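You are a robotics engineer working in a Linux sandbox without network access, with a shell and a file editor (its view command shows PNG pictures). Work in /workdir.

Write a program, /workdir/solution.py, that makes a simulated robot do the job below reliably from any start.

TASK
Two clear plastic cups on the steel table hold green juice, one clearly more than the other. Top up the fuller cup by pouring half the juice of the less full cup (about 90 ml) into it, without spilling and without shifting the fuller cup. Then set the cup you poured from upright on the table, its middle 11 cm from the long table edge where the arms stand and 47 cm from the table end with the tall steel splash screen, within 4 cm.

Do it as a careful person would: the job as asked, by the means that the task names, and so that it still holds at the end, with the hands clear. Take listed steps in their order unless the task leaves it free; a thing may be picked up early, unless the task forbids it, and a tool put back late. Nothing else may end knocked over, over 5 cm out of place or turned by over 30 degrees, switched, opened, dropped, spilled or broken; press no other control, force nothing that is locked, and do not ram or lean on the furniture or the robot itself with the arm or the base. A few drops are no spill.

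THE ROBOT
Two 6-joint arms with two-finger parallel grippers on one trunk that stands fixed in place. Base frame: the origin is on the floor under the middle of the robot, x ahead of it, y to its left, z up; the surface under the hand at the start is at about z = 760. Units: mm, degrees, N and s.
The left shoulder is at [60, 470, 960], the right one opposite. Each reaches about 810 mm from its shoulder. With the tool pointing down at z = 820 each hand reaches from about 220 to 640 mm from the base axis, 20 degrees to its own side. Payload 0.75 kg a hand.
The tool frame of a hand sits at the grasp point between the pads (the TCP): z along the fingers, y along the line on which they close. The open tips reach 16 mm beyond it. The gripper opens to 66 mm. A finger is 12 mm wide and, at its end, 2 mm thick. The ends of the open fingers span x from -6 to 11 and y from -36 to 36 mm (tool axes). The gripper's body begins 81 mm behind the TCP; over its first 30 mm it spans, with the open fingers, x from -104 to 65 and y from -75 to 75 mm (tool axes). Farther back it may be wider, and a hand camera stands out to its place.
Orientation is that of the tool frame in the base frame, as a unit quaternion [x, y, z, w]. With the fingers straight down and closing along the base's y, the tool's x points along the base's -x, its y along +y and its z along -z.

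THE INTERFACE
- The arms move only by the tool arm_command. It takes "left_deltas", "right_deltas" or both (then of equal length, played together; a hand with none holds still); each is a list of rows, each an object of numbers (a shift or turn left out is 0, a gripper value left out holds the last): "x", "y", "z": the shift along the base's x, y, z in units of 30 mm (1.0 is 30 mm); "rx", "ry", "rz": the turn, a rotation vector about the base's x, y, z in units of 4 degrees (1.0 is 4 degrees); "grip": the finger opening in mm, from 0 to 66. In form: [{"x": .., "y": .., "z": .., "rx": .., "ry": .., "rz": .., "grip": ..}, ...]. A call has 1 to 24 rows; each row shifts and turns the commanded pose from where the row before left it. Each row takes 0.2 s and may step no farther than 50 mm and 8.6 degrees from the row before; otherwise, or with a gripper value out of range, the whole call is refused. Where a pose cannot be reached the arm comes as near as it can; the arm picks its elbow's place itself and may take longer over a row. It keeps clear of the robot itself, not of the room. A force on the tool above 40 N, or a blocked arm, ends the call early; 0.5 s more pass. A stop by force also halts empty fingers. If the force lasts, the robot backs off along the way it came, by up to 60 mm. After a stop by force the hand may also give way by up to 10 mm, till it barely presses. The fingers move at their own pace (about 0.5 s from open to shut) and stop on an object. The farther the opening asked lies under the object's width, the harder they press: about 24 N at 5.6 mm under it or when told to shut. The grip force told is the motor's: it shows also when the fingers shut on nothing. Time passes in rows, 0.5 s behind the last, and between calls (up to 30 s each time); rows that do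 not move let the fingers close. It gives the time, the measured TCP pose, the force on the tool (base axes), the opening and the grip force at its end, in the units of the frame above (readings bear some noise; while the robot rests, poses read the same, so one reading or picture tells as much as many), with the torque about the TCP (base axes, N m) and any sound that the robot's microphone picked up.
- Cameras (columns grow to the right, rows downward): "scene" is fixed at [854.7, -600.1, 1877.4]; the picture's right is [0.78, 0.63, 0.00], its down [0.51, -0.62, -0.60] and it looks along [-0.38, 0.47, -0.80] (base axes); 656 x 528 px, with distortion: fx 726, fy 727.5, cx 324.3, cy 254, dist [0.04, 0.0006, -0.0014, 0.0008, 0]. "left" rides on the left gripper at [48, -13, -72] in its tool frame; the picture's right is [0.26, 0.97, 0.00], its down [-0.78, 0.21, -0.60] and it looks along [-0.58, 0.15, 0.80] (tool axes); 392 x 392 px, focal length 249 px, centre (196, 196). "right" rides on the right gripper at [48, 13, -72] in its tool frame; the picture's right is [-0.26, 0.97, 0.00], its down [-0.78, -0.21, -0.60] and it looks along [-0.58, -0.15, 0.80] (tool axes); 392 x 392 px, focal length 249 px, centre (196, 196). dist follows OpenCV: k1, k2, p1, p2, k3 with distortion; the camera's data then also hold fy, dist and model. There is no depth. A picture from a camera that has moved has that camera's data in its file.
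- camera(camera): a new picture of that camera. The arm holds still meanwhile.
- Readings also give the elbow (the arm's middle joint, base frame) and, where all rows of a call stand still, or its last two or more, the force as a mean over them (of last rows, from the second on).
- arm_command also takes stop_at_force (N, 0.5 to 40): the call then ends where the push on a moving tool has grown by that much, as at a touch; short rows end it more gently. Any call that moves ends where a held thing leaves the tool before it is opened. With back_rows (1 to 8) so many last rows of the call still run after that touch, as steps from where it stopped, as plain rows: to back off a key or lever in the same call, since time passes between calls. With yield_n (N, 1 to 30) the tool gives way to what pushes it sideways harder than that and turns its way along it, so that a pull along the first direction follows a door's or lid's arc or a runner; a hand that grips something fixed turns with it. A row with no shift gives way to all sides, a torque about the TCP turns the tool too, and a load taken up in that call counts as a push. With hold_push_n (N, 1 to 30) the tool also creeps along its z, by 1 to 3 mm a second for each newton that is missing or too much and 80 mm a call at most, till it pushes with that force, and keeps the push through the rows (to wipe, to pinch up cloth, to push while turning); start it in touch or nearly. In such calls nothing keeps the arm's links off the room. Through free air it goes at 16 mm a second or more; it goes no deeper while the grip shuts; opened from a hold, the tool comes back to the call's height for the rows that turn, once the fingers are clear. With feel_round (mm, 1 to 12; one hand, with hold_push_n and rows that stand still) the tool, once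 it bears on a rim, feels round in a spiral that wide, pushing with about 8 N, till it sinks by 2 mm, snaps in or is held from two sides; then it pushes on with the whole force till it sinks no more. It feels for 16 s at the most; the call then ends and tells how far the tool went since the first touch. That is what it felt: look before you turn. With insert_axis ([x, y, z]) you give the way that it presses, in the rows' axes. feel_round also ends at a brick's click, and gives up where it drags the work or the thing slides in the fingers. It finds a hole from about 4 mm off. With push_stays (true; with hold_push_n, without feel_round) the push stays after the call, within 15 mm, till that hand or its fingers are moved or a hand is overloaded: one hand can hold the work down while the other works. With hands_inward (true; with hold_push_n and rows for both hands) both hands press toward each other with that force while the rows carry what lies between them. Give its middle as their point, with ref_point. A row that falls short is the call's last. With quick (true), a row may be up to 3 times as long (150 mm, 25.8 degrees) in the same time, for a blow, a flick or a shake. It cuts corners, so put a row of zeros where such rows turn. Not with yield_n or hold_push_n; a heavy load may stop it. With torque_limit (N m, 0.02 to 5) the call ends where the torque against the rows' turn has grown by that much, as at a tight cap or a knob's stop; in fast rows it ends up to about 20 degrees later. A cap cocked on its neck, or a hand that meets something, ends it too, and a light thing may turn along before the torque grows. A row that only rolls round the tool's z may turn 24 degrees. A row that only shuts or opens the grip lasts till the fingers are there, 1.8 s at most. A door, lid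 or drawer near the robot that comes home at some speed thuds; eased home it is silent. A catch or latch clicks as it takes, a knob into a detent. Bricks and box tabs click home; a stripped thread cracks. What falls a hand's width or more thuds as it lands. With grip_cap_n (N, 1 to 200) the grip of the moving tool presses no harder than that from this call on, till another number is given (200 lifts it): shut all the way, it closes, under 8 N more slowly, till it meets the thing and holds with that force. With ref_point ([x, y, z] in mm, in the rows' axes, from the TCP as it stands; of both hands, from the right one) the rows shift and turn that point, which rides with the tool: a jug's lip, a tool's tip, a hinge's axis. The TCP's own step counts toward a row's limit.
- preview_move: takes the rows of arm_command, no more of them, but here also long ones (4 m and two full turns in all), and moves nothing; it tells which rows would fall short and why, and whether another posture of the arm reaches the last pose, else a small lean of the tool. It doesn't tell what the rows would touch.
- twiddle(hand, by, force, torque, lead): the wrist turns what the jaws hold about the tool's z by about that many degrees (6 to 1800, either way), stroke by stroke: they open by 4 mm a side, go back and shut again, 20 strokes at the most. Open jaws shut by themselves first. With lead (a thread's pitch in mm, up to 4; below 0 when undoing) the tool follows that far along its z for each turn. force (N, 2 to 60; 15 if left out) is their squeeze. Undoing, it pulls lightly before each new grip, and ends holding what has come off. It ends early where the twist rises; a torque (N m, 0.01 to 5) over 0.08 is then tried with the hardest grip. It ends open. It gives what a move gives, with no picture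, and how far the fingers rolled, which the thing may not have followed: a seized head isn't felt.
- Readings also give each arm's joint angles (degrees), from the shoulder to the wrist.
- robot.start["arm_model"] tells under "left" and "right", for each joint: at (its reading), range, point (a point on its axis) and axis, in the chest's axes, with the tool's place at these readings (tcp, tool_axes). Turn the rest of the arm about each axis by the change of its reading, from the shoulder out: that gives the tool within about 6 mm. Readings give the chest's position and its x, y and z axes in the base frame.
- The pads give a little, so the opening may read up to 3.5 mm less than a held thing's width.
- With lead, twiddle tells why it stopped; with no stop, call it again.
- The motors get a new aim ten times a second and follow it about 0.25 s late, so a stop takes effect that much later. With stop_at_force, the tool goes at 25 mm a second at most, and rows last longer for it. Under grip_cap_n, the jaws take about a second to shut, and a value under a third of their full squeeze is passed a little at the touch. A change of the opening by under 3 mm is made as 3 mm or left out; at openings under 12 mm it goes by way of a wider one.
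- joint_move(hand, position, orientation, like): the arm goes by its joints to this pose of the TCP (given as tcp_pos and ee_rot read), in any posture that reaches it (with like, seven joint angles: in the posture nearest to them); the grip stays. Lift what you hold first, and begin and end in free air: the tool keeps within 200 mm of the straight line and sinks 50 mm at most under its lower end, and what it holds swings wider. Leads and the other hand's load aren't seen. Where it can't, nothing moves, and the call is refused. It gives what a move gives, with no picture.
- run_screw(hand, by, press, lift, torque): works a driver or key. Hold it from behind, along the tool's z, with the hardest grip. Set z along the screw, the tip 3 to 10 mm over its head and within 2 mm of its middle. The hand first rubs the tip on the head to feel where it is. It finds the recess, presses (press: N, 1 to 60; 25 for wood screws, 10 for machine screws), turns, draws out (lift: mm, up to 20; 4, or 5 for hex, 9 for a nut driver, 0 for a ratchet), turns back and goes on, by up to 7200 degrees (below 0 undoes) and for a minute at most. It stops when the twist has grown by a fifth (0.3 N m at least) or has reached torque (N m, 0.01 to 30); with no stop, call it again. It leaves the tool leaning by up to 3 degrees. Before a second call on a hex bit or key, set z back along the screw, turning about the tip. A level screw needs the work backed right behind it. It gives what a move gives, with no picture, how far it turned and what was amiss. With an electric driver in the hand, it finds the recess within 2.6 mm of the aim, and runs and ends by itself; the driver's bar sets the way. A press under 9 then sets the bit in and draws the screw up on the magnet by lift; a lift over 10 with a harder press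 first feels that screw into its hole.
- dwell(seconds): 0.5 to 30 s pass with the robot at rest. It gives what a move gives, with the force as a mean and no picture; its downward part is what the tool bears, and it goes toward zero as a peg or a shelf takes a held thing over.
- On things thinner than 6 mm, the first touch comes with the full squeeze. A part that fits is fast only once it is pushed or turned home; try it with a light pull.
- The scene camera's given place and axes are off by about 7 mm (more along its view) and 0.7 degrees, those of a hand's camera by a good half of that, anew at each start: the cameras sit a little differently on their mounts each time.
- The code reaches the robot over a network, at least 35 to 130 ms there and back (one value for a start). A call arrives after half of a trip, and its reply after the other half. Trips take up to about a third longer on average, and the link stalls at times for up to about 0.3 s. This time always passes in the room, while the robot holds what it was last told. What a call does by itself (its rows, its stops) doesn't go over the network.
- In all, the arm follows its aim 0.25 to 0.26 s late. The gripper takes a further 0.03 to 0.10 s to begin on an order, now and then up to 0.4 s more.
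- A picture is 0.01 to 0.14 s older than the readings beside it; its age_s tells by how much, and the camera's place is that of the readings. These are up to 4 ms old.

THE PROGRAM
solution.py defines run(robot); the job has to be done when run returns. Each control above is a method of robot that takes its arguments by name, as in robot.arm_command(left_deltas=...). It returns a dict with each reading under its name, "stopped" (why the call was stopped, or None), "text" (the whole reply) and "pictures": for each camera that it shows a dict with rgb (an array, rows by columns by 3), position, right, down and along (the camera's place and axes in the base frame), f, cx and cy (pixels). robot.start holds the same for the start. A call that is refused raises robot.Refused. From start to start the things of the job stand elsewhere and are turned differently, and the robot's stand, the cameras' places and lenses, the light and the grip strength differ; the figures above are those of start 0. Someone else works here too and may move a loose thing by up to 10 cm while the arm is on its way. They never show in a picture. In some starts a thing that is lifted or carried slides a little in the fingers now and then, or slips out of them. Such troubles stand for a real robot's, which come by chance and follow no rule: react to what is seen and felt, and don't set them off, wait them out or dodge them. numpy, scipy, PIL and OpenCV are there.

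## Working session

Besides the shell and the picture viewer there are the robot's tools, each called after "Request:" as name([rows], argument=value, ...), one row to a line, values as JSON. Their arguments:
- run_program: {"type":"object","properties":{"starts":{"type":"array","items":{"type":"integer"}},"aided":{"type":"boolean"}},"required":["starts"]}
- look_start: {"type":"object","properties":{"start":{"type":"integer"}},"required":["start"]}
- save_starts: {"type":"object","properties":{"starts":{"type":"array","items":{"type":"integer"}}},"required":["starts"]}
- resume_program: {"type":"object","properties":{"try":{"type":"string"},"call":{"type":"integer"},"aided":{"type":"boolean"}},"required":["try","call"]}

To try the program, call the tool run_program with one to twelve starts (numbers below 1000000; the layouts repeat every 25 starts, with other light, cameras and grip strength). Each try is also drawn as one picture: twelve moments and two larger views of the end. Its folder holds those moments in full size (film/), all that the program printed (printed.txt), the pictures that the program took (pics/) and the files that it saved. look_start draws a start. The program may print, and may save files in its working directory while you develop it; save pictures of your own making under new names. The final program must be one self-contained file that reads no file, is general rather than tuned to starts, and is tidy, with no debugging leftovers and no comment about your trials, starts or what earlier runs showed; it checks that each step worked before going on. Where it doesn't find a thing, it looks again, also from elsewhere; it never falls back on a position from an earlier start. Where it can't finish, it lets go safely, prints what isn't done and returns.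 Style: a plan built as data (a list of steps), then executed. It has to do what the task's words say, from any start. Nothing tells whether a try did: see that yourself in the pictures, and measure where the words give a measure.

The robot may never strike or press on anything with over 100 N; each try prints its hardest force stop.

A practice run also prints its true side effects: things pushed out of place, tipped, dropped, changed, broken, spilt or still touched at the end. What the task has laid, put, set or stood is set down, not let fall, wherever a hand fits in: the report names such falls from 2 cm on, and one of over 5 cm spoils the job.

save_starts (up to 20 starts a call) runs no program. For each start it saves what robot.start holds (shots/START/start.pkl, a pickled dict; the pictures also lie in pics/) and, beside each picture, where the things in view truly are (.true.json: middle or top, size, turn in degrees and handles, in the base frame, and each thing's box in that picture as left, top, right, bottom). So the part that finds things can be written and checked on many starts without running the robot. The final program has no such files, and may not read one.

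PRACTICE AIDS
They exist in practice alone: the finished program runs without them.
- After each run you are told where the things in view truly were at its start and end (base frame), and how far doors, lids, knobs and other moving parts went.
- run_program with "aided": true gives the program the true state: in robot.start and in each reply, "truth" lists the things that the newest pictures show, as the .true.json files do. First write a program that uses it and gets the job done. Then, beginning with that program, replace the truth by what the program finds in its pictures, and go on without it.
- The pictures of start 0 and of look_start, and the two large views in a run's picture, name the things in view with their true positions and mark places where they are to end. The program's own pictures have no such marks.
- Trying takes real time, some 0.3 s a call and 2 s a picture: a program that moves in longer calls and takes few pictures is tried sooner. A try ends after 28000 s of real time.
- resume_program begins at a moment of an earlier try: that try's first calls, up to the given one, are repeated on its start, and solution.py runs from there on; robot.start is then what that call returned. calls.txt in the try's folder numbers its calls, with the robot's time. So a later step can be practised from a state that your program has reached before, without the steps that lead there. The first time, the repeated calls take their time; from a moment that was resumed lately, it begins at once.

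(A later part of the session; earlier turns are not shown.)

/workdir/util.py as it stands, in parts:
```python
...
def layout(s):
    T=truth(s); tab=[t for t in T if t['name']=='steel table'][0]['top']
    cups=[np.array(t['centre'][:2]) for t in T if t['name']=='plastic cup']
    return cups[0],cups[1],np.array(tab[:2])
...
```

View /workdir/pics/m1111c.png

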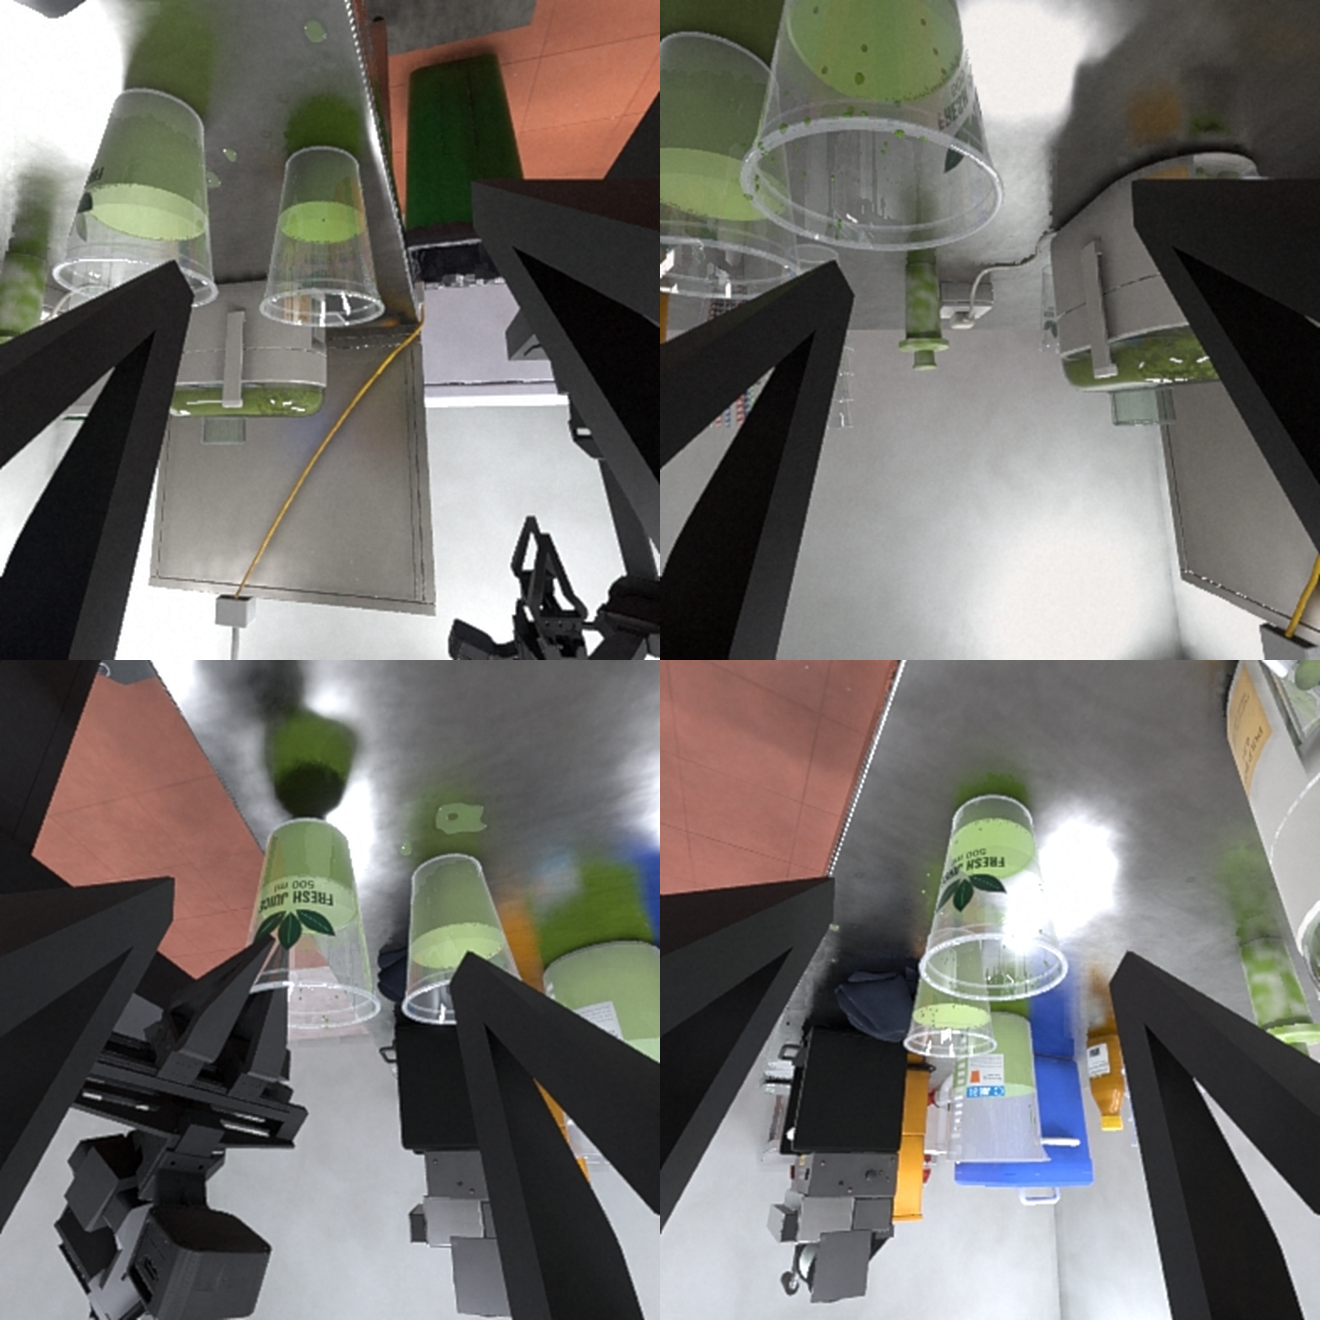

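View /workdir/pics/m1114.png

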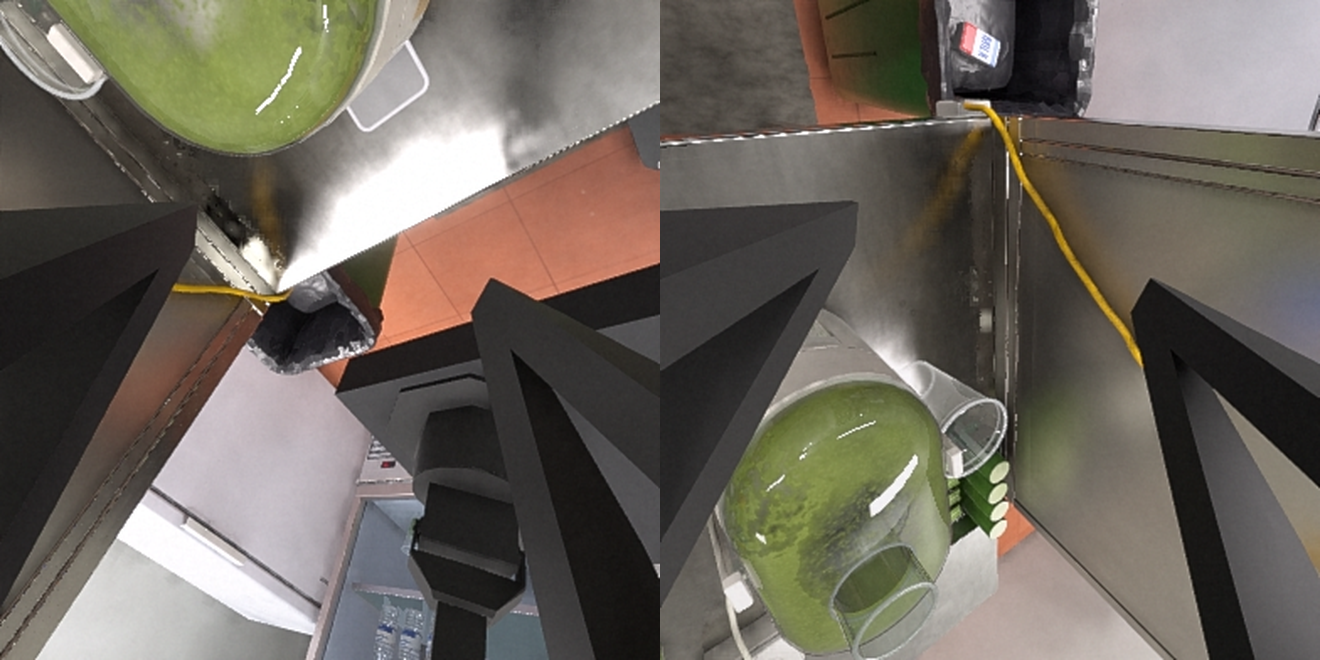

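```bash
cd /workdir; cat src/a_head.py src/b_view.py; cat util.py; cat dev_tail.py
```

```text
"""Pour half of the less full cup into the fuller one, and set the cup down at its place.

The hands' cameras find the table's corner and the two cups, by fitting a model of the cup to the pictures. The same
sightings calibrate the soft arms. One hand pinches the rim of the less full cup and tilts it by small steps, while
the other hand's camera reads the level in the fuller cup. PLAN, at the end, lists the steps.

Units are millimetres, degrees and millilitres, in the base frame unless said otherwise.
"""
from contextlib import suppress
from functools import cached_property
from itertools import combinations, count, product
from typing import Callable, NamedTuple

import cv2
import numpy as np
from scipy.optimize import brentq, least_squares
from scipy.spatial.distance import cdist
from scipy.spatial.transform import Rotation

TABLE_Z = 760.0
UP = np.array([0.0, 0.0, 1.0])

# The cup, in its own frame: origin in the middle of its foot, z along its axis.
CUP_H = 125.0
RIM_R, RIM_Z, BEAD = 45.5, 123.3, 3.5
WALL_R, JUICE_R, TAPER = 28.2, 29.0, 0.121


class Failed(Exception):
    """A step did not work."""


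class NoWay(Failed):
    """An empty hand has no free way to where it should go."""


class Stopped(Failed):
    """An arm has met something, or could not get where it was sent."""


def rot(axis, degrees):
    """Rotation about "x", "y" or "z"; an array of angles gives an array of matrices."""
    angle = np.radians(np.asarray(degrees, float))
    k = "xyz".index(axis)
    i, j = (k + 1) % 3, (k + 2) % 3
    matrix = np.zeros(angle.shape + (3, 3))
    matrix[..., k, k] = 1
    matrix[..., i, i] = matrix[..., j, j] = np.cos(angle)
    matrix[..., j, i] = np.sin(angle)
    matrix[..., i, j] = -np.sin(angle)
    return matrix


def turn_of(matrix):
    return np.degrees(Rotation.from_matrix(matrix).as_rotvec())


def turned(vector):
    return cv2.Rodrigues(np.radians(np.asarray(vector, float)))[0]


def unit(v):
    return v / np.linalg.norm(v, axis=-1, keepdims=True)


def aligning(a, b):
    """The least rotation that takes direction a to direction b."""
    axis = np.cross(a, b)
    sine = np.linalg.norm(axis)
    return turned(axis / max(sine, 1e-12) * np.degrees(np.arctan2(sine, a @ b)))


def angle_between(a, b):
    return np.degrees(np.arccos(np.clip(unit(a) @ unit(b), -1, 1)))


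class View:
    """A picture with its camera."""

    def __init__(self, picture):
        self.rgb = np.asarray(picture["rgb"], np.float32)
        self.origin = np.array(picture["position"], float)
        axes = np.stack([picture["right"], picture["down"], picture["along"]], 1)
        self.axes = Rotation.from_matrix(axes).as_matrix()
        self.focal = np.array([picture["f"], picture.get("fy", picture["f"])])
        self.centre = np.array([picture["cx"], picture["cy"]]) - 0.5
        self.dist = np.array(picture.get("dist", np.zeros(5)), float)
        red, green, blue = np.moveaxis(self.rgb, 2, 0)
        self.white = 0.6 * blue + 0.4 * red
        self.light = green
        self.green = green - 0.5 * (red + blue)

    @cached_property
    def cues(self):
        """Three images from 0 to 1: thin bright lines, edges of juice, and juice."""
        def smooth(image, sigma):
            return cv2.GaussianBlur(image, (0, 0), sigma)

        def slope(image):
            image = smooth(image, 0.8)
            return np.hypot(cv2.Sobel(image, -1, 1, 0), cv2.Sobel(image, -1, 0, 1)) / 8

        bright = cv2.morphologyEx(smooth(self.white, 0.6), cv2.MORPH_TOPHAT, np.ones((7, 7), np.uint8))
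        juice = np.clip((smooth(self.green, 1.0) - 12) / 10, 0, 1) * (self.light > self.rgb[..., 0])
        edges = np.maximum(slope(self.green), 0.8 * slope(self.light)) * cv2.dilate(juice, np.ones((3, 3), np.uint8))
        return smooth(np.clip((bright - 4) / 25, 0, 1), 1.0), smooth(np.clip((edges - 1.5) / 5, 0, 1), 1.0), juice

    def project(self, points):
        local = (points - self.origin) @ self.axes
        depth = np.maximum(local[..., 2], 1.0)
        x, y = local[..., 0] / depth, local[..., 1] / depth
        k1, k2, p1, p2, k3 = self.dist
        r2 = np.minimum(x * x + y * y, 2.0)
        gain = 1 + r2 * (k1 + r2 * (k2 + r2 * k3))
        bent = np.stack([x * gain + 2 * p1 * x * y + p2 * (r2 + 2 * x * x),
                         y * gain + 2 * p2 * x * y + p1 * (r2 + 2 * y * y)], -1)
        return bent * self.focal + self.centre

    def scale(self, points):
        """Pixels per millimetre at these points."""
        return self.focal[0] / np.maximum((points - self.origin) @ self.axes[:, 2], 1.0)

    def aside(self, a, b):
        """How far two points are apart across the line of sight."""
        return np.linalg.norm(np.cross(a - b, unit(b - self.origin)))

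    def inside(self, pixels, margin=2):
        height, width = self.rgb.shape[:2]
        return np.all((pixels >= margin) & (pixels <= [width - 1 - margin, height - 1 - margin]), -1)

    @staticmethod
    def sample(image, pixels):
        flat = pixels.reshape(-1, pixels.shape[-2], 2).astype(np.float32)
        parts = [cv2.remap(image, part[..., 0], part[..., 1], cv2.INTER_LINEAR, borderMode=cv2.BORDER_REPLICATE)
                 for part in np.array_split(flat, 1 + len(flat) // 30000)]
        return np.concatenate(parts).reshape(pixels.shape[:-1])
import pickle, json, numpy as np, cv2
from PIL import Image
def load(s): return pickle.load(open(f'/workdir/shots/{s}/start.pkl','rb'))
def truth(s):
    out=[]
    for c in ['scene','left','right']:
        for th in json.load(open(f'/workdir/shots/{s}/pics/000_{c}.true.json'))['things']:
            if not any(o['name']==th['name'] and o.get('centre')==th.get('centre') for o in out): out.append(th)
    return out
def layout(s):
    T=truth(s); tab=[t for t in T if t['name']=='steel table'][0]['top']
    cups=[np.array(t['centre'][:2]) for t in T if t['name']=='plastic cup']
    return cups[0],cups[1],np.array(tab[:2])
def proj(p,X):
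    X=np.atleast_2d(X)-np.asarray(p['position'])
    x=X@np.asarray(p['right']);y=X@np.asarray(p['down']);z=X@np.asarray(p['along'])
    x=x/z;y=y/z
    if 'dist' in p:
        k1,k2,p1,p2,k3=p['dist'];r2=x*x+y*y;g=1+k1*r2+k2*r2*r2+k3*r2**3
        x,y=x*g+2*p1*x*y+p2*(r2+2*x*x),y*g+p1*(r2+2*y*y)+2*p2*x*y
    return np.stack([p['f']*x+p['cx'],p.get('fy',p['f'])*y+p['cy']],1)
def mosaic(ims,n,path):
    h=max(i.shape[0] for i in ims);w=max(i.shape[1] for i in ims)
    W=np.zeros((h*((len(ims)+n-1)//n),w*n,3),np.uint8)
    for k,i in enumerate(ims): W[(k//n)*h:(k//n)*h+i.shape[0],(k%n)*w:(k%n)*w+i.shape[1]]=i
    Image.fromarray(W).save(path)
def ray(p,u):
    K=np.array([[p['f'],0,p['cx']],[0,p.get('fy',p['f']),p['cy']],[0,0,1]])
    n=cv2.undistortPoints(np.array(u,float).reshape(-1,1,2),K,np.array(p.get('dist',np.zeros(5)),float)).reshape(-1,2)
    v=n[:,:1]*np.asarray(p['right'])+n[:,1:]*np.asarray(p['down'])+np.asarray(p['along'])
    return v/np.linalg.norm(v,axis=1,keepdims=True)


import pickle as _pk, time as _tm, traceback as _tb
LOG=[];EV=[];CALLS=[];_run=run
np.set_printoptions(precision=1,suppress=True,linewidth=200)
def tcups(r): return [(t['centre'],t.get('tilt')) for t in (r.truth or []) if t['name']=='plastic cup' and t['centre'][0]<720 and t['centre'][1]<330][:2]
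def ev(*a): EV.append(' '.join(str(x) for x in a))
class Spy:
    def __init__(s,r): s._r=r;s.start=r.start;s.Refused=r.Refused;s.truth=r.start.get('truth');s.t=0;s.fmax=0;s.step=''
    def camera(s,camera):
        r=s._r.camera(camera=camera);s.truth=r.get('truth');s.t=r.get('t',s.t);return r
    def arm_command(s,**k):
        r=s._r.arm_command(**k);s.t=r['t'];s.last=r
        s.fmax=max(s.fmax,*(np.linalg.norm(r[h+'_contact_force']) for h in SIDES))
        s.el=min(getattr(s,'el',99),*(abs(r[h+'_joint angles'][3]) for h in SIDES))
        h=list(k)[0].split('_')[0];CALLS.append('%s t%.1f %s n%d q%s F%s tcp%s %s'%(s.step,r['t'],h,len(k[h+'_deltas']),np.array(r[h+'_joint angles']),np.array(r[h+'_contact_force']),np.array(r[h+'_tcp_pos']),'STOP' if r['stopped'] else ''))
        if 'sound' in r['text'] or 'hand ' in r['text'] or r['stopped']: ev('TEXT',s.t,r['stopped'],[l for l in r['text'].split('\n') if 'sound' in l or 'hand ' in l])
        return r
def _wrap(cls,name,after):
    f=getattr(cls,name)
    def g(self,*a,**k):
        r=f(self,*a,**k);after(self,r,*a,**k);return r
    setattr(cls,name,g)
def _shot(j,s,*a,**k):
    LOG.append(dict(step=j.robot.step,cam=s.camera,t=j.robot.t,truth=tcups(j.robot),joints=s.joints,told=s.told,pic=dict(rgb=s.rgb.astype(np.uint8),position=s.origin,right=s.axes[:,0],down=s.axes[:,1],along=s.axes[:,2],f=s.focal[0],fy=s.focal[1],cx=s.centre[0]+.5,cy=s.centre[1]+.5,dist=s.dist),held=j.held if getattr(j,'hold',None) else None))
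    ev(' shot',len(LOG)-1,s.camera,'t%.0f'%j.robot.t,tcups(j.robot))
_wrap(Cell,'shot',_shot)
_wrap(Cell,'scan',lambda j,r,s,*a:ev('  scan',s.camera,[(x.middle,'L%.1f q%.2f'%(x.level,x.quality)) for x in r]))
_wrap(Job,'find_held',lambda j,c,shot,least:ev('  held',j.held[0]+62.5*j.held[1][:,2],'tilt %.1f'%angle_between(j.held[1][:,2],UP),c and (c.mouth-j.held[0]-CUP_H*j.held[1][:,2],'a%.0f d%.1f L%.1f q%.2f'%(shot.aside(c.mouth,j.held[0]+CUP_H*j.held[1][:,2]),angle_between(c.axis,j.held[1][:,2]),c.level,quality(c))),'gap',j.arms[j.hold.side]['finger_gap'],'poured %.0f'%j.poured))
_wrap(Job,'move_cup',lambda j,r,f,*a,**k:ev('  low %.0f'%(f[0][2]-760),j.held[0],j.arms[j.hold.side]['contact_force']) if j.robot.step=='set down' else None)
_wrap(Arm,'play',lambda a,r,path,*b:CALLS.append('   short %s miss %.0f trim %s'%(r,a.miss(np.asarray(path)[-1]),a.trim)))
_wrap(Job,'take_in',lambda j,r,*a:ev('  bite lost %.0f'%(j.hold.position[2]-j.pinch.position[2])))
_fc=fit_cup
def fit_cup(v,g,up=None,loose=(30.,6.,30.),*a):
    c=_fc(v,g,up,loose,*a)
    if loose==(6,1.5,5): ev('  near',c.mouth-g.mouth,c.support*100)
    return c
def _step(st):
    def act(j):
        j.robot.step=st.name;ev('STEP',st.name,'t%.0f'%j.robot.t);t=_tm.process_time()
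        try: st.action(j)
        except Failed as e: ev('FAILED',e);raise
        ev(' ok cpu%.1f'%(_tm.process_time()-t),{'find the table':lambda:j.corner_estimates(),'confirm the table':lambda:(j.corner_estimates(),j.corner),'reach':lambda:(j.pinch.side,j.grasp_heading,'pitch %.0f'%angle_between(j.pinch.axes[:,2],-UP)),'grasp':lambda:j.arms[j.pinch.side]['finger_gap'],'carry':lambda:j.way,'bring':lambda:j.way}.get(st.name,lambda:'')())
    return st._replace(action=act)
PLAN=[_step(s) for s in PLAN]
def run(robot):
    robot=Spy(robot)
    try: _run(robot)
    finally:
        ev('fmax %.0f el %.0f'%(robot.fmax,robot.el));open('ev.txt','w').write('\n'.join(EV).replace('array','').replace('np.float64','')+'\n');open('cl.txt','w').write('\n'.join(CALLS));_pk.dump(LOG,open('log.pkl','wb'))
```

```bash
cd /workdir; cat src/f_room.py
```

```text
# What stands round the work place. Each is a rectangle, grown by a radius, with the height of its top:
# x from, x to, y from, y to, radius, top. x runs from the table's near edge, y from its end with the screen.
FIXTURES = np.array([
    (200, 370, -280, -266, 78, 955),      # juicer
    (315, 315, -273, -273, 38, 995),      # its chute
    (228, 250, -352, -195, 8, 940),       # its latches
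    (120, 200, -305, -240, 5, 845),       # its pulp box
    (435, 435, -626, -626, 50, 980),      # stack of cups
    (473, 473, -488, -488, 36, 912),      # pusher
    (567, 567, -742, -742, 65, 1000),     # straws
    (335, 345, -905, -868, 85, 995),      # jug
    (132, 132, -838, -838, 92, 830),      # cloth
    (0, 300, -1300, -1060, 10, 1230),     # sealer
    (0, 620, -12, 30, 5, 1310),           # splash screen
], float)
STAND = np.array([(-200, 200, -580, 580, 0, 862)], float)
# Where things may stand while the table's corner is not known, in the base frame.
UNSURVEYED = np.array([(240, 1000, -900, 900, 0, 900), (370, 1000, 100, 900, 0, 1000), (470, 1000, -900, 900, 0, 1000),
                       (240, 1000, 450, 900, 0, 1310), (240, 1000, -900, -400, 0, 1230)], float)
# The layer over the table in which a cup may stand anywhere.
CUP_LAYER = np.array([(200, 1000, -900, 900, 0, TABLE_Z + CUP_H)], float)

LIP = np.array([46.0, 0.0, CUP_H])
HEIGHTS = (30.0, 160.0)
BITE = 30.0  # how far the grasp point goes past the rim
STAND_OFF = BITE + 73
SWING = 6.0
LEAST_ROOM, FAIR_ROOM, AMPLE = 3.0, 12.0, 42.0
POUR_TILTS = np.array([0, 20, 45, 58, 70, 80.0])
NO_BALLS = np.zeros((0, 3)), np.zeros(0)
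CUP_BALLS = np.array([(0, 0, z, r) for z, r in [(24, 34), (52, 37), (78, 41), (98, 46)]], float)


def cup_block(place):
    return np.array([(place[0], place[0], place[1], place[1], 48, TABLE_Z + CUP_H)])


def clearance(points, blocks):
    """Distance of each point from the nearest of the blocks."""
    p = points[..., None, :]
    dx = np.maximum(np.maximum(blocks[:, 0] - p[..., 0], p[..., 0] - blocks[:, 1]), 0)
    dy = np.maximum(np.maximum(blocks[:, 2] - p[..., 1], p[..., 1] - blocks[:, 3]), 0)
    aside, above = np.hypot(dx, dy) - blocks[:, 4], p[..., 2] - blocks[:, 5]
    return np.where((aside > 0) & (above > 0), np.hypot(aside, above), np.maximum(aside, above)).min(-1)


def ball_gap(a, b):
    """Least distance from a set of balls, or from each of several, to another set."""
    centres, radii = b[0].reshape(-1, 3), np.broadcast_to(b[1], b[0].shape[:-1]).ravel()
    gaps = (cdist(a[0].reshape(-1, 3), centres) - radii).min(1).reshape(a[0].shape[:-1])
    return (gaps - a[1]).min(-1)


def arm_room(side, q, blocks, cups=(), others=None):
    """How much room the arm has in each posture: to its limits, the table, blocks, cups and other balls."""
    centres, radii = arm_balls(side, q)
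    every = np.vstack([blocks] + [cup_block(place) for place in cups])
    gaps = np.minimum(clearance(centres, every), centres[..., 2] - TABLE_Z) - radii
    room = np.minimum(joint_room(q), gaps.min(-1))
    return room if others is None else np.minimum(room, ball_gap((centres, radii), others) - 15)


class Hold:
    """The pose of the tool in the frame of the cup it holds. The pouring lip is at +x."""

    def __init__(self, side, position, axes):
        self.side, self.position, self.axes = side, position, axes

    @classmethod
    def pinch(cls, side, flip, pitch):
        """Fingers astride the wall, leaning along it by pitch."""
        axes = rot("y", -7.0) @ rot("z", 90 * flip) @ np.diag([1.0, -1.0, -1.0]) @ rot("y", -pitch)
        return cls(side, np.array([-41.5, 5 * np.sign(axes[1, 2]), CUP_H + BITE * axes[2, 2]]), axes)

    def hanging(self):
        """The hold once the lifted cup has swung a little between the pads, toward the line of the fingers."""
        return Hold(self.side, self.position, rot("x", -SWING * np.sign(self.axes[1, 2])) @ self.axes)

    def slid(self):
        """The hold if the cup has slid till the fingers only just hold its rim."""
        return Hold(self.side, np.r_[self.position[:2], max(self.position[2], CUP_H)], self.axes)

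    def with_lip(self, lip):
        """The same hold with the lip so many degrees from opposite the pinch, and the turn of the cup's frame."""
        turn = np.degrees(np.arctan2(-self.position[1], -self.position[0])) + lip
        return Hold(self.side, rot("z", -turn) @ self.position, rot("z", -turn) @ self.axes), turn

    def tool(self, foot, axes):
        return foot + axes @ self.position, axes @ self.axes

    def cup(self, tcp, tool):
        axes = tool @ self.axes.T
        return tcp - axes @ self.position, axes

    def joints(self, foot, axes, back=0.0):
        """The posture that holds the cup there, or that has drawn back from it by so much."""
        tcp, tool = self.tool(foot, axes)
        return joints_for(self.side, tcp - back * tool[..., 2], tool)

    def balls(self, foot, axes):
        """Balls that cover the arm and the cup."""
        centres, radii = arm_balls(self.side, self.joints(foot, axes))
        cup = foot[..., None, :] + CUP_BALLS[:, :3] @ np.swapaxes(axes, -1, -2)
        return np.concatenate([centres, cup], -2), np.r_[radii, CUP_BALLS[:, 3]]

    def room(self, foot, axes, blocks, other_cup, pouring=False):
        """Room for the arm and the cup. While pouring, the cup itself keeps its own distance to the other."""
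        cup = foot[..., None, :] + CUP_BALLS[:, :3] @ np.swapaxes(axes, -1, -2)
        near = blocks if pouring else np.vstack([blocks, cup_block(other_cup)])
        gaps = (clearance(cup, near) - CUP_BALLS[:, 3]).min(-1) + 10
        return np.minimum(gaps, arm_room(self.side, self.joints(foot, axes), blocks, [other_cup]))

    def standing_room(self, place, headings, blocks, other_cup):
        """Room for taking or leaving the cup on the table."""
        foot, axes = standing(place, headings)
        return np.minimum(self.room(foot, axes, blocks, other_cup),
                          arm_room(self.side, self.joints(foot, axes, STAND_OFF), blocks, [other_cup]))


def standing(place, heading, height=0.0):
    """Foot and axes of an upright cup, for one heading or several."""
    axes = rot("z", heading)
    return np.broadcast_to([place[0], place[1], TABLE_Z + height], axes.shape[:-1]), axes


def pouring(target, heading, tilt, height=HEIGHTS[0]):
    """Foot and axes of the cup that pours into the one at target. Upright, its foot is at height."""
    heading, tilt = np.broadcast_arrays(heading, tilt)
    back = np.interp(tilt, [0, 45], [80, 17])
    over = np.interp(tilt, [0, 15, 45, 55, 70, 85], [height, max(height - 38, 44), 46, 36, 25, 20])
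    axes = rot("z", heading) @ rot("y", tilt)
    mouth = np.array([target[0], target[1], TABLE_Z + CUP_H])
    lip = mouth + over[..., None] * UP - back[..., None] * rot("z", heading)[..., 0]
    return lip - axes @ LIP, axes


class Way(NamedTuple):
    """A carry at a height, bowed to one side, that ends at a heading; and the least room on it and after it."""

    merit: float
    room: float
    heading: float = 0.0
    height: float = HEIGHTS[0]
    bow: float = 0.0
    lip: float = 0.0


NO_WAY = Way(-np.inf, -np.inf)
HEADINGS = np.arange(-180.0, 180.0, 15.0)
PITCHES = ((32, 0), (42, 10), (50, 22))  # with their costs: the more the fingers lean, the poorer the pinch
LIPS = (0.0, 20.0, -20.0, 40.0, -40.0)
CARRIES = [(HEIGHTS[0], bow, abs(bow) / 30) for bow in (0, 40, -40, 90, -90)] + [(HEIGHTS[1], 0, 22)]


def carrying(start, heading, end, way):
    """Feet and axes along a carry."""
    shares = np.linspace(0, 1, 14)
    turn = (way.heading - heading + 180) % 360 - 180
    feet = between([*start[:2], TABLE_Z + way.height], [*end[:2], TABLE_Z + way.height], len(shares))
    aside = np.cross(UP, feet[-1] - feet[0])
    feet += way.bow * np.sin(np.pi * shares)[:, None] * aside / max(np.linalg.norm(aside), 20)
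    return feet, rot("z", heading + shares * turn)


def least_after_start(rooms):
    """The least room on a path, not counting a first stretch that only leads out of a tight place."""
    leaving = np.cumprod(np.diff(rooms) > 0).sum()
    return rooms[leaving:].min()


def plan_carry(hold, start, heading, end, end_heading, receiver, blocks, end_room):
    """The best carry: low and straight if that leaves room. end_room is the room there at each of the heights."""
    best, turn = NO_WAY, abs((heading - end_heading + 180) % 360 - 180)
    for height, bow, cost in CARRIES:
        most, cost = min(end_room[HEIGHTS.index(height)], AMPLE), cost + 0.03 * turn
        if most - cost > best.merit:
            way = Way(0, 0, end_heading, height, bow)
            room = min(least_after_start(hold.room(*carrying(start, heading, end, way), blocks, receiver)), most)
            best = max(best, way._replace(merit=room - cost - 3 * max(FAIR_ROOM - room, 0), room=room))
    return best


def plan_rest(hold, start, heading, goal, receiver, blocks, to_beat=-np.inf):
    """The best way to take the held cup to the goal and leave it there."""
    room = hold.standing_room(goal, HEADINGS, blocks, receiver)
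    return max((plan_carry(hold, start, heading, goal, HEADINGS[k], receiver, blocks, [room[k]] * 2)
                for k in np.argsort(-room)[:6] if room[k] > to_beat), default=NO_WAY)


def plan_pour(hold, start, heading, goal, receiver, blocks, to_beat=-np.inf):
    """The best way to take the held cup to the receiver, pour, and still get to the goal."""
    best, tilts = NO_WAY, POUR_TILTS[:, None]
    for lip in LIPS:
        (turned_hold, turn), cost = hold.with_lip(lip), abs(lip) / 8
        room = np.array([turned_hold.room(*pouring(receiver, HEADINGS, tilts, height), blocks, receiver, True).min(0)
                         for height in HEIGHTS])
        for k in np.argsort(-room[0])[:6]:
            if min(room[0, k], AMPLE) - cost < max(best.merit, to_beat, -15):
                break
            beside = pouring(receiver, HEADINGS[k], 0.0)[0]
            there = plan_carry(turned_hold, start, heading + turn, beside, HEADINGS[k], receiver, blocks, room[:, k])
            back = plan_rest(turned_hold, beside, HEADINGS[k], goal, receiver, blocks)
            least = min(there.room, back.room)
            merit = least + there.merit - there.room + back.merit - back.room - cost
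            best = max(best, there._replace(merit=merit, room=least, lip=lip))
    return best


def plan_grasp(source, goal, receiver, blocks, plan_next, least_room, hand_costs):
    """The pinch and the heading that leave most room for all that follows, or None."""
    best, best_merit = None, -np.inf
    for (pitch, cost), side, flip in product(PITCHES, SIDES, (1, -1)):
        hold, cost = Hold.pinch(side, flip, pitch), cost + hand_costs[side]
        room = hold.standing_room(source, HEADINGS, blocks, receiver)
        for k in np.argsort(-room)[:5]:
            if room[k] > max(best_merit + cost, least_room):
                way = plan_next(hold.hanging(), source, HEADINGS[k], goal, receiver, blocks, best_merit + cost)
                merit = way.merit - max(0, way.room - room[k]) - cost
                if way.room > least_room and merit > best_merit:
                    best, best_merit = (hold, HEADINGS[k]), merit
    return best
```

```bash
cd /workdir; cat src/g_sight.py; ls runs/*/log.pkl | wc -l; ls runs/*/log.pkl | sed 's/_start.*//' | sort | uniq -c; grep -h -A0 "STEP confirm" -A3 runs/01[0-6]*/ev.txt | grep " ok" | head -5; cat runs/029_start1114/pics/004_left.json
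```

```text
def juice_volume(level, tilt=0.0):
    """Millilitres under a surface that meets the cup's axis at level, with the cup at this tilt."""
    z = np.linspace(0.25, CUP_H - 0.25, 250)
    radius = JUICE_R + TAPER * z
    chord = np.clip((z - level) / max(np.tan(np.radians(tilt)), 0.005) / radius, -1, 1)
    return float(np.sum(radius ** 2 * (np.arccos(chord) - chord * np.sqrt(1 - chord ** 2)))) * 0.5 / 1000


def brim_level(tilt):
    return CUP_H - (JUICE_R + TAPER * CUP_H) * np.tan(np.radians(tilt))


def level_for(volume, tilt=0.0):
    volume = np.clip(volume, 5, juice_volume(CUP_H) - 5)
    return min(brentq(lambda level: juice_volume(level, tilt) - volume, -900, 900), brim_level(tilt))


def brim_tilt(volume):
    """The tilt at which this much juice just reaches the lip."""
    return brentq(lambda tilt: juice_volume(brim_level(tilt), tilt) - max(volume, 5), 0, 88)


class Shot(View):
    """A view whose camera's pose can be corrected: by six joint offsets, a turn and a shift on its mount."""

    def __init__(self, camera, picture, joints, errors):
        super().__init__(picture)
        self.camera, self.joints, self.told = camera, joints, (self.origin, self.axes)
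        self.origin, self.axes = self.corrected(errors)

    def corrected(self, errors):
        origin, axes = self.told
        if self.joints is not None:
            (tcp, true_tcp), (tool, true_tool) = arm_pose(self.camera, [self.joints, self.joints + errors[:6]])[2:]
            change = true_tool @ tool.T
            origin, axes = true_tcp + change @ (origin - tcp), change @ axes
        return origin + axes @ errors[9:], axes @ turned(errors[6:9])


class Sighting:
    """A standing cup in a shot, kept in the camera's frame. Sightings with one label are of a cup that stayed put."""

    labels = count()

    def __init__(self, shot, cup):
        self.shot, self.level, self.quality, self.doubt = shot, cup.level, quality(cup), np.max(cup.doubt[3:5])
        self.offset, self.axis = (cup.foot + 90 * cup.axis - shot.origin) @ shot.axes, cup.axis @ shot.axes
        self.label = next(self.labels)

    @property
    def middle(self):
        return self.shot.origin + self.shot.axes @ self.offset

    @property
    def place(self):
        return self.middle[:2]

    @property
    def cup(self):
        axis = self.shot.axes @ self.axis
        return Cup(self.middle - 90 * axis, axis, self.level)

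    def misfit(self, origin, axes, place):
        """How far it is from standing upright at that place, seen from that pose, in units of its own scatter."""
        miss = origin + axes @ self.offset - [*place, TABLE_Z + 90]
        distance = np.linalg.norm(self.offset)
        ray = axes @ self.offset / distance
        return np.r_[(miss - (miss @ ray) * ray) / 1.5, miss @ ray / (1 + distance / 110),
                     (axes @ self.axis)[:2] / np.radians(0.5 + self.doubt)]


class Calibration:
    """Errors of the arms and cameras, from the rule that cups stand upright and still on the table."""

    CAMERAS = SIDES + ("scene",)
    SPREAD = np.r_[np.tile(np.repeat([0.5, 1.9, 0.35, 2.5], 3), 2), np.ones(6), np.repeat(0.5, 3), 5, 5, 9]

    def __init__(self):
        self.errors = dict(zip(self.CAMERAS, np.zeros((3, 12))))
        self.sightings, self.places = [], {}

    def solve(self):
        """Fit the errors. A sighting that does not fit its fellows is of a cup that was moved, and is set apart."""
        while self.sightings:
            misses = self.adjust()
            if misses.max() < 6:
                return
            worst = self.sightings[np.argmax(misses)]
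            if sum(sighting.label == worst.label for sighting in self.sightings) > 1:
                worst.label = next(Sighting.labels)
            else:
                self.sightings.remove(worst)

    def adjust(self):
        places = {sighting.label: sighting.place for sighting in self.sightings}
        shots = list({id(sighting.shot): sighting.shot for sighting in self.sightings}.values())

        def misfit(x):
            errors, at = dict(zip(self.CAMERAS, x[:36].reshape(3, 12))), dict(zip(places, x[36:].reshape(-1, 2)))
            poses = {shot: shot.corrected(errors[shot.camera]) for shot in shots}
            misses = [sighting.misfit(*poses[sighting.shot], at[sighting.label]) for sighting in self.sightings]
            return np.concatenate([x[:36] / self.SPREAD, *misses])

        fit = least_squares(misfit, np.concatenate([*self.errors.values(), *places.values()]),
                            loss="soft_l1", f_scale=2.0, max_nfev=15, ftol=1e-3)
        self.errors = dict(zip(self.CAMERAS, fit.x[:36].reshape(3, 12)))
        self.places = dict(zip(places, fit.x[36:].reshape(-1, 2)))
        for shot in shots:
            self.correct(shot)
        return np.linalg.norm(fit.fun[36:].reshape(-1, 6)[:, :4], axis=1)

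    def correct(self, shot):
        shot.origin, shot.axes = shot.corrected(self.errors[shot.camera])


def looking(side, eyes, target, row, picture_down=UP):
    """Postures that put the hand's camera at each eye, with the target in the picture's middle column at row."""
    ray = unit(target - eyes)
    right = unit(np.cross(picture_down, ray))
    camera = np.stack([right, np.cross(ray, right), ray], -1) @ rot("x", np.degrees(np.arctan((row - 196) / 249)))
    place, axes = camera_mount(side)
    tool = camera @ axes.T
    return joints_for(side, eyes - tool @ place, tool)


def behind_fingers(side, u, v):
    """Whether the open fingers may cover these pixels of their hand's camera."""
    u = u if side == "left" else 392 - u
    near_finger = (v > 106) & (u < 134 - 0.5 * np.maximum(v - 155, 0))
    far_finger = (u > 254 + 0.13 * (v - 170)) & (v > 148 + 0.3 * (u - 260))
    return near_finger | far_finger


def in_sight(side, q, points, hiders):
    """For each posture and point: whether the hand's camera sees it, past its own fingers and the balls."""
    _, _, tcp, tool = arm_pose(side, q)
    place, axes = camera_mount(side)
    eyes = tcp + tool @ place
    rays = points - eyes[:, None]
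    local = rays @ (tool @ axes)
    u, v = np.moveaxis(196 + 249 * local[..., :2] / np.maximum(local[..., 2:], 1), -1, 0)
    seen = (np.abs(u - 196) < 180) & (np.abs(v - 196) < 180) & ~behind_fingers(side, u, v)
    centres = hiders[0] - eyes[:, None]
    along = unit(rays) @ np.swapaxes(centres, 1, 2)
    across = np.sum(centres ** 2, -1)[:, None] - along ** 2
    in_front = (along > 0) & (along < np.linalg.norm(rays, axis=-1)[..., None])
    return seen & ~np.any(in_front & (across < hiders[1] ** 2), -1)


def cup_marks(foot, axis, heights=(0, 60, CUP_H)):
    """Points round a cup, to judge a view by."""
    angle, height = grid(np.arange(8) * np.pi / 4, heights).T
    return Cup(foot, axis).points(WALL_R + TAPER * height, angle, height)


def join_balls(*sets):
    flat = [(centres.reshape(-1, 3), np.broadcast_to(radii, centres.shape[:-1]).ravel()) for centres, radii in sets]
    return np.concatenate([centres for centres, _ in flat]), np.concatenate([radii for _, radii in flat])


def cup_balls(place):
    return CUP_BALLS[:, :3] + [place[0], place[1], TABLE_Z], CUP_BALLS[:, 3]
89
      1 runs/004
      3 runs/005
      1 runs/006
      8 runs/007
      2 runs/008
      4 runs/009
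     10 runs/010
     12 runs/011
      6 runs/012
      8 runs/014
     12 runs/015
      8 runs/016
      1 runs/018
      6 runs/024
      4 runs/027
      3 runs/028
 ok cpu0.0 ([([307.4, 488.4]), ([304.5, 485.3])], ([305.9, 486.8]))
 ok cpu0.0 ([([248.3, 525.3]), ([255.5, 550.1])], ([251.9, 537.7]))
 ok cpu0.0 ([([251.4, 530.5]), ([246.7, 545.3])], ([249.1, 537.9]))
 ok cpu0.0 ([([259.7, 551.8]), ([280.9, 551.4])], ([270.3, 551.6]))
 ok cpu0.0 ([([253.9, 528.5]), ([255. , 541.9])], ([254.4, 535.2]))
{"position": [450.4, 248.0, 1141.3], "right": [-0.5944, -0.7169, -0.3642], "down": [-0.6985, 0.2359, 0.6756], "along": [-0.3984, 0.656, -0.641], "f": 248.8, "cx": 196.0, "cy": 196.0, "age_s": 0.079}
```

```bash
cd /workdir; cat > t20.py <<'E'
import glob,re,numpy as np,util
for f in sorted(glob.glob('runs/0[12]*/ev.txt')):
    s=int(re.search(r'start(\d+)',f).group(1)); L=open(f).read().split('\n')
    try: T=util.layout(s%25)[2]
    except Exception as e: print(f,e);continue
    c=T+[-310,540]
    for i,l in enumerate(L):
        if l.startswith('STEP confirm'):
            for m in L[i:]:
                if m.startswith(' ok'): break
            v=np.array(list(map(float,re.findall(r'-?\d+\.\d*',m[12:])))).reshape(-1,2)
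            print(f[5:-7],s%25,c,' '.join('(%4.0f %4.0f)'%tuple(x-c) for x in v))
            break
E
python3 t20.py
```

```text
010_start301 1 [300. 490.] (   7   -2) (   4   -5) (   6   -3)
010_start304 4 [250. 540.] (  -2  -15) (   6   10) (   2   -2)
010_start305 5 [250. 540.] (   1  -10) (  -3    5) (  -1   -2)
010_start310 10 [250. 540.] (  10   12) (  31   11) (  20   12)
010_start312 12 [250. 540.] (   4  -12) (   5    2) (   4   -5)
010_start316 16 [250. 540.] (   9  -15) (   8    3) (   9   -6)
010_start317 17 [300. 640.] (  12  -49) (   6    5) (   0  -16) (   3   -6)
010_start319 19 [250. 540.] (   4    3) (   2   -4) (   3   -0)
010_start322 22 [250. 590.] (   5    4) (   3   10) (   4    7)
010_start323 23 [300. 590.] (   8    1) (  -1   14) (   4    8)
011_start310 10 [250. 540.] (  -4    4) (  -2   11) (  -3    8)
011_start319 19 [250. 540.] (   6    6) (   2    2) (   4    4)
011_start402 2 [250. 540.] (  -1   -2) (   2    5) (   0    1)
011_start403 3 [300. 490.] (   2    3) (  -1    2) (   0    3)
011_start408 8 [300. 540.] (  -6  -14) (  -4    1) (  -5   -6)
011_start409 9 [250. 590.] (   5   -8) (   8   -7) (   6   -7)
011_start411 11 [350. 540.] (  10    0) (   1   -9) (   5   -4)
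011_start413 13 [250. 540.] (  11  -10) (  -4    7) (   4   -1)
011_start415 15 [250. 540.] (   5    9) (   8   -3) (   6    3)
011_start418 18 [250. 540.] (   0    5) (  12    7) (   6    6)
011_start420 20 [250. 590.] (   7   -7) (  -6   -3) (   1   -5)
011_start421 21 [350. 490.] (   6   -5) (  -4   -4) (   1   -4)
012_start214 14 [300. 640.] (  -1    3) (   8    6) (   3    5)
012_start319 19 [250. 540.] (   3    6) (   2    2) (   3    4)
012_start409 9 [250. 590.] (   5   -6) (   8    4) (   6   -1)
012_start413 13 [250. 540.] (  10  -10) (  -1    8) (   5   -1)
012_start415 15 [250. 540.] (   6    4) (   7    3) (   6    4)
012_start420 20 [250. 590.] (   7   -7) (  -5   18) (   1    6)
014_start506 6 [250. 590.] (  -4    1) (  12    9) (   4    5)
014_start507 7 [250. 540.] (   4  -12) (  -3    7) (   0   -2)
014_start511 11 [350. 540.] (   2   -4) (  -2   -4) (   0   -4)
014_start516 16 [250. 540.] (   3    3) (   8   -3) (   6   -0)
014_start519 19 [250. 540.] (  -6    7) (   1    6) (  -3    6)
014_start520 20 [250. 590.] (   6  -11) (  -1    9) (   2   -1)
014_start523 23 [300. 590.] (  11   -8) (   6   10) (   9    1)
014_start524 24 [250. 590.] (   9  -16) (  -2   -4) (   3  -10)
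015_start606 6 [250. 590.] (  -3    0) (   2   -6) (  -1   -3)
015_start607 7 [250. 540.] (  -1   -4) (   1    5) (   0    0)
015_start609 9 [250. 590.] (  18  -20) (   8   -1) (  13  -10)
015_start611 11 [350. 540.] (   9   -8) (  -2   -2) (   4   -5)
015_start614 14 [300. 640.] (  12  -18) (   8   26) (   9    5) (   8   16)
015_start617 17 [300. 640.] (   3  -20) (  16   10) (  -3  -28) (   0  -24)
015_start619 19 [250. 540.] (  -8    5) (  -1    4) (  -5    5)
015_start620 20 [250. 590.] (   2  -10) (  -4   13) (  -1    2)
015_start621 21 [350. 490.] (   8   -1) (  -2   -1) (   3   -1)
015_start622 22 [250. 590.] (  11   -4) (   2    6) (   6    1)
015_start623 23 [300. 590.] (   1   -2) (   6   11) (   4    4)
015_start624 24 [250. 590.] (   4   -3) (  -1    3) (   2   -0)
016_start700 0 [300. 490.] (   1  -10) (  -7    4) (  -3   -3)
016_start701 1 [300. 490.] (   1    5) (  -0    1) (   0    3)
016_start702 2 [250. 540.] (   6   -8) (  -2   10) (   2    1)
016_start704 4 [250. 540.] (  -2  -15) (  -1    8) (  -1   -4)
016_start708 8 [300. 540.] (  -3   -1) (   3   -0) (  -0   -0)
016_start709 9 [250. 590.] (   5  -14) (   2   -1) (   4   -8)
016_start711 11 [350. 540.] (   7    2) (  -3   -7) (   2   -2)
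016_start722 22 [250. 590.] (  16  -26) (  -3   -9) (   6  -17)
018_start1018 18 [250. 540.] (   3   -2) (  11    4) (   7    1)
024_start809 9 [250. 590.] (   1   -4) (   1    2) (   1   -1)
024_start810 10 [250. 540.] (  -5   -2) (  -2    8) (  -4    3)
024_start814 14 [300. 640.] (   5   -6) (  10   10) (   8    2)
024_start816 16 [250. 540.] (   4    3) (   6   -7) (   5   -2)
024_start818 18 [250. 540.] (   6  -13) (  23    7) (  15   -3)
024_start819 19 [250. 540.] (  -4   10) (   6    0) (   1    5)
027_start809 9 [250. 590.] (   3   -1) (   3   -4) (   3   -2)
027_start810 10 [250. 540.] (  -8   -9) (   2    2) (  -3   -3)
027_start818 18 [250. 540.] (   6  -13) (  23    6) (  14   -3)
027_start819 19 [250. 540.] (  -6   10) (   0   -2) (  -3    4)
028_start809 9 [250. 590.] (   1   -4) (   1    2) (   1   -1)
028_start810 10 [250. 540.] (  -5   -9) (  -1    6) (  -3   -2)
028_start820 20 [250. 590.] (   8  -14) (  -4    7) (   2   -4)
```

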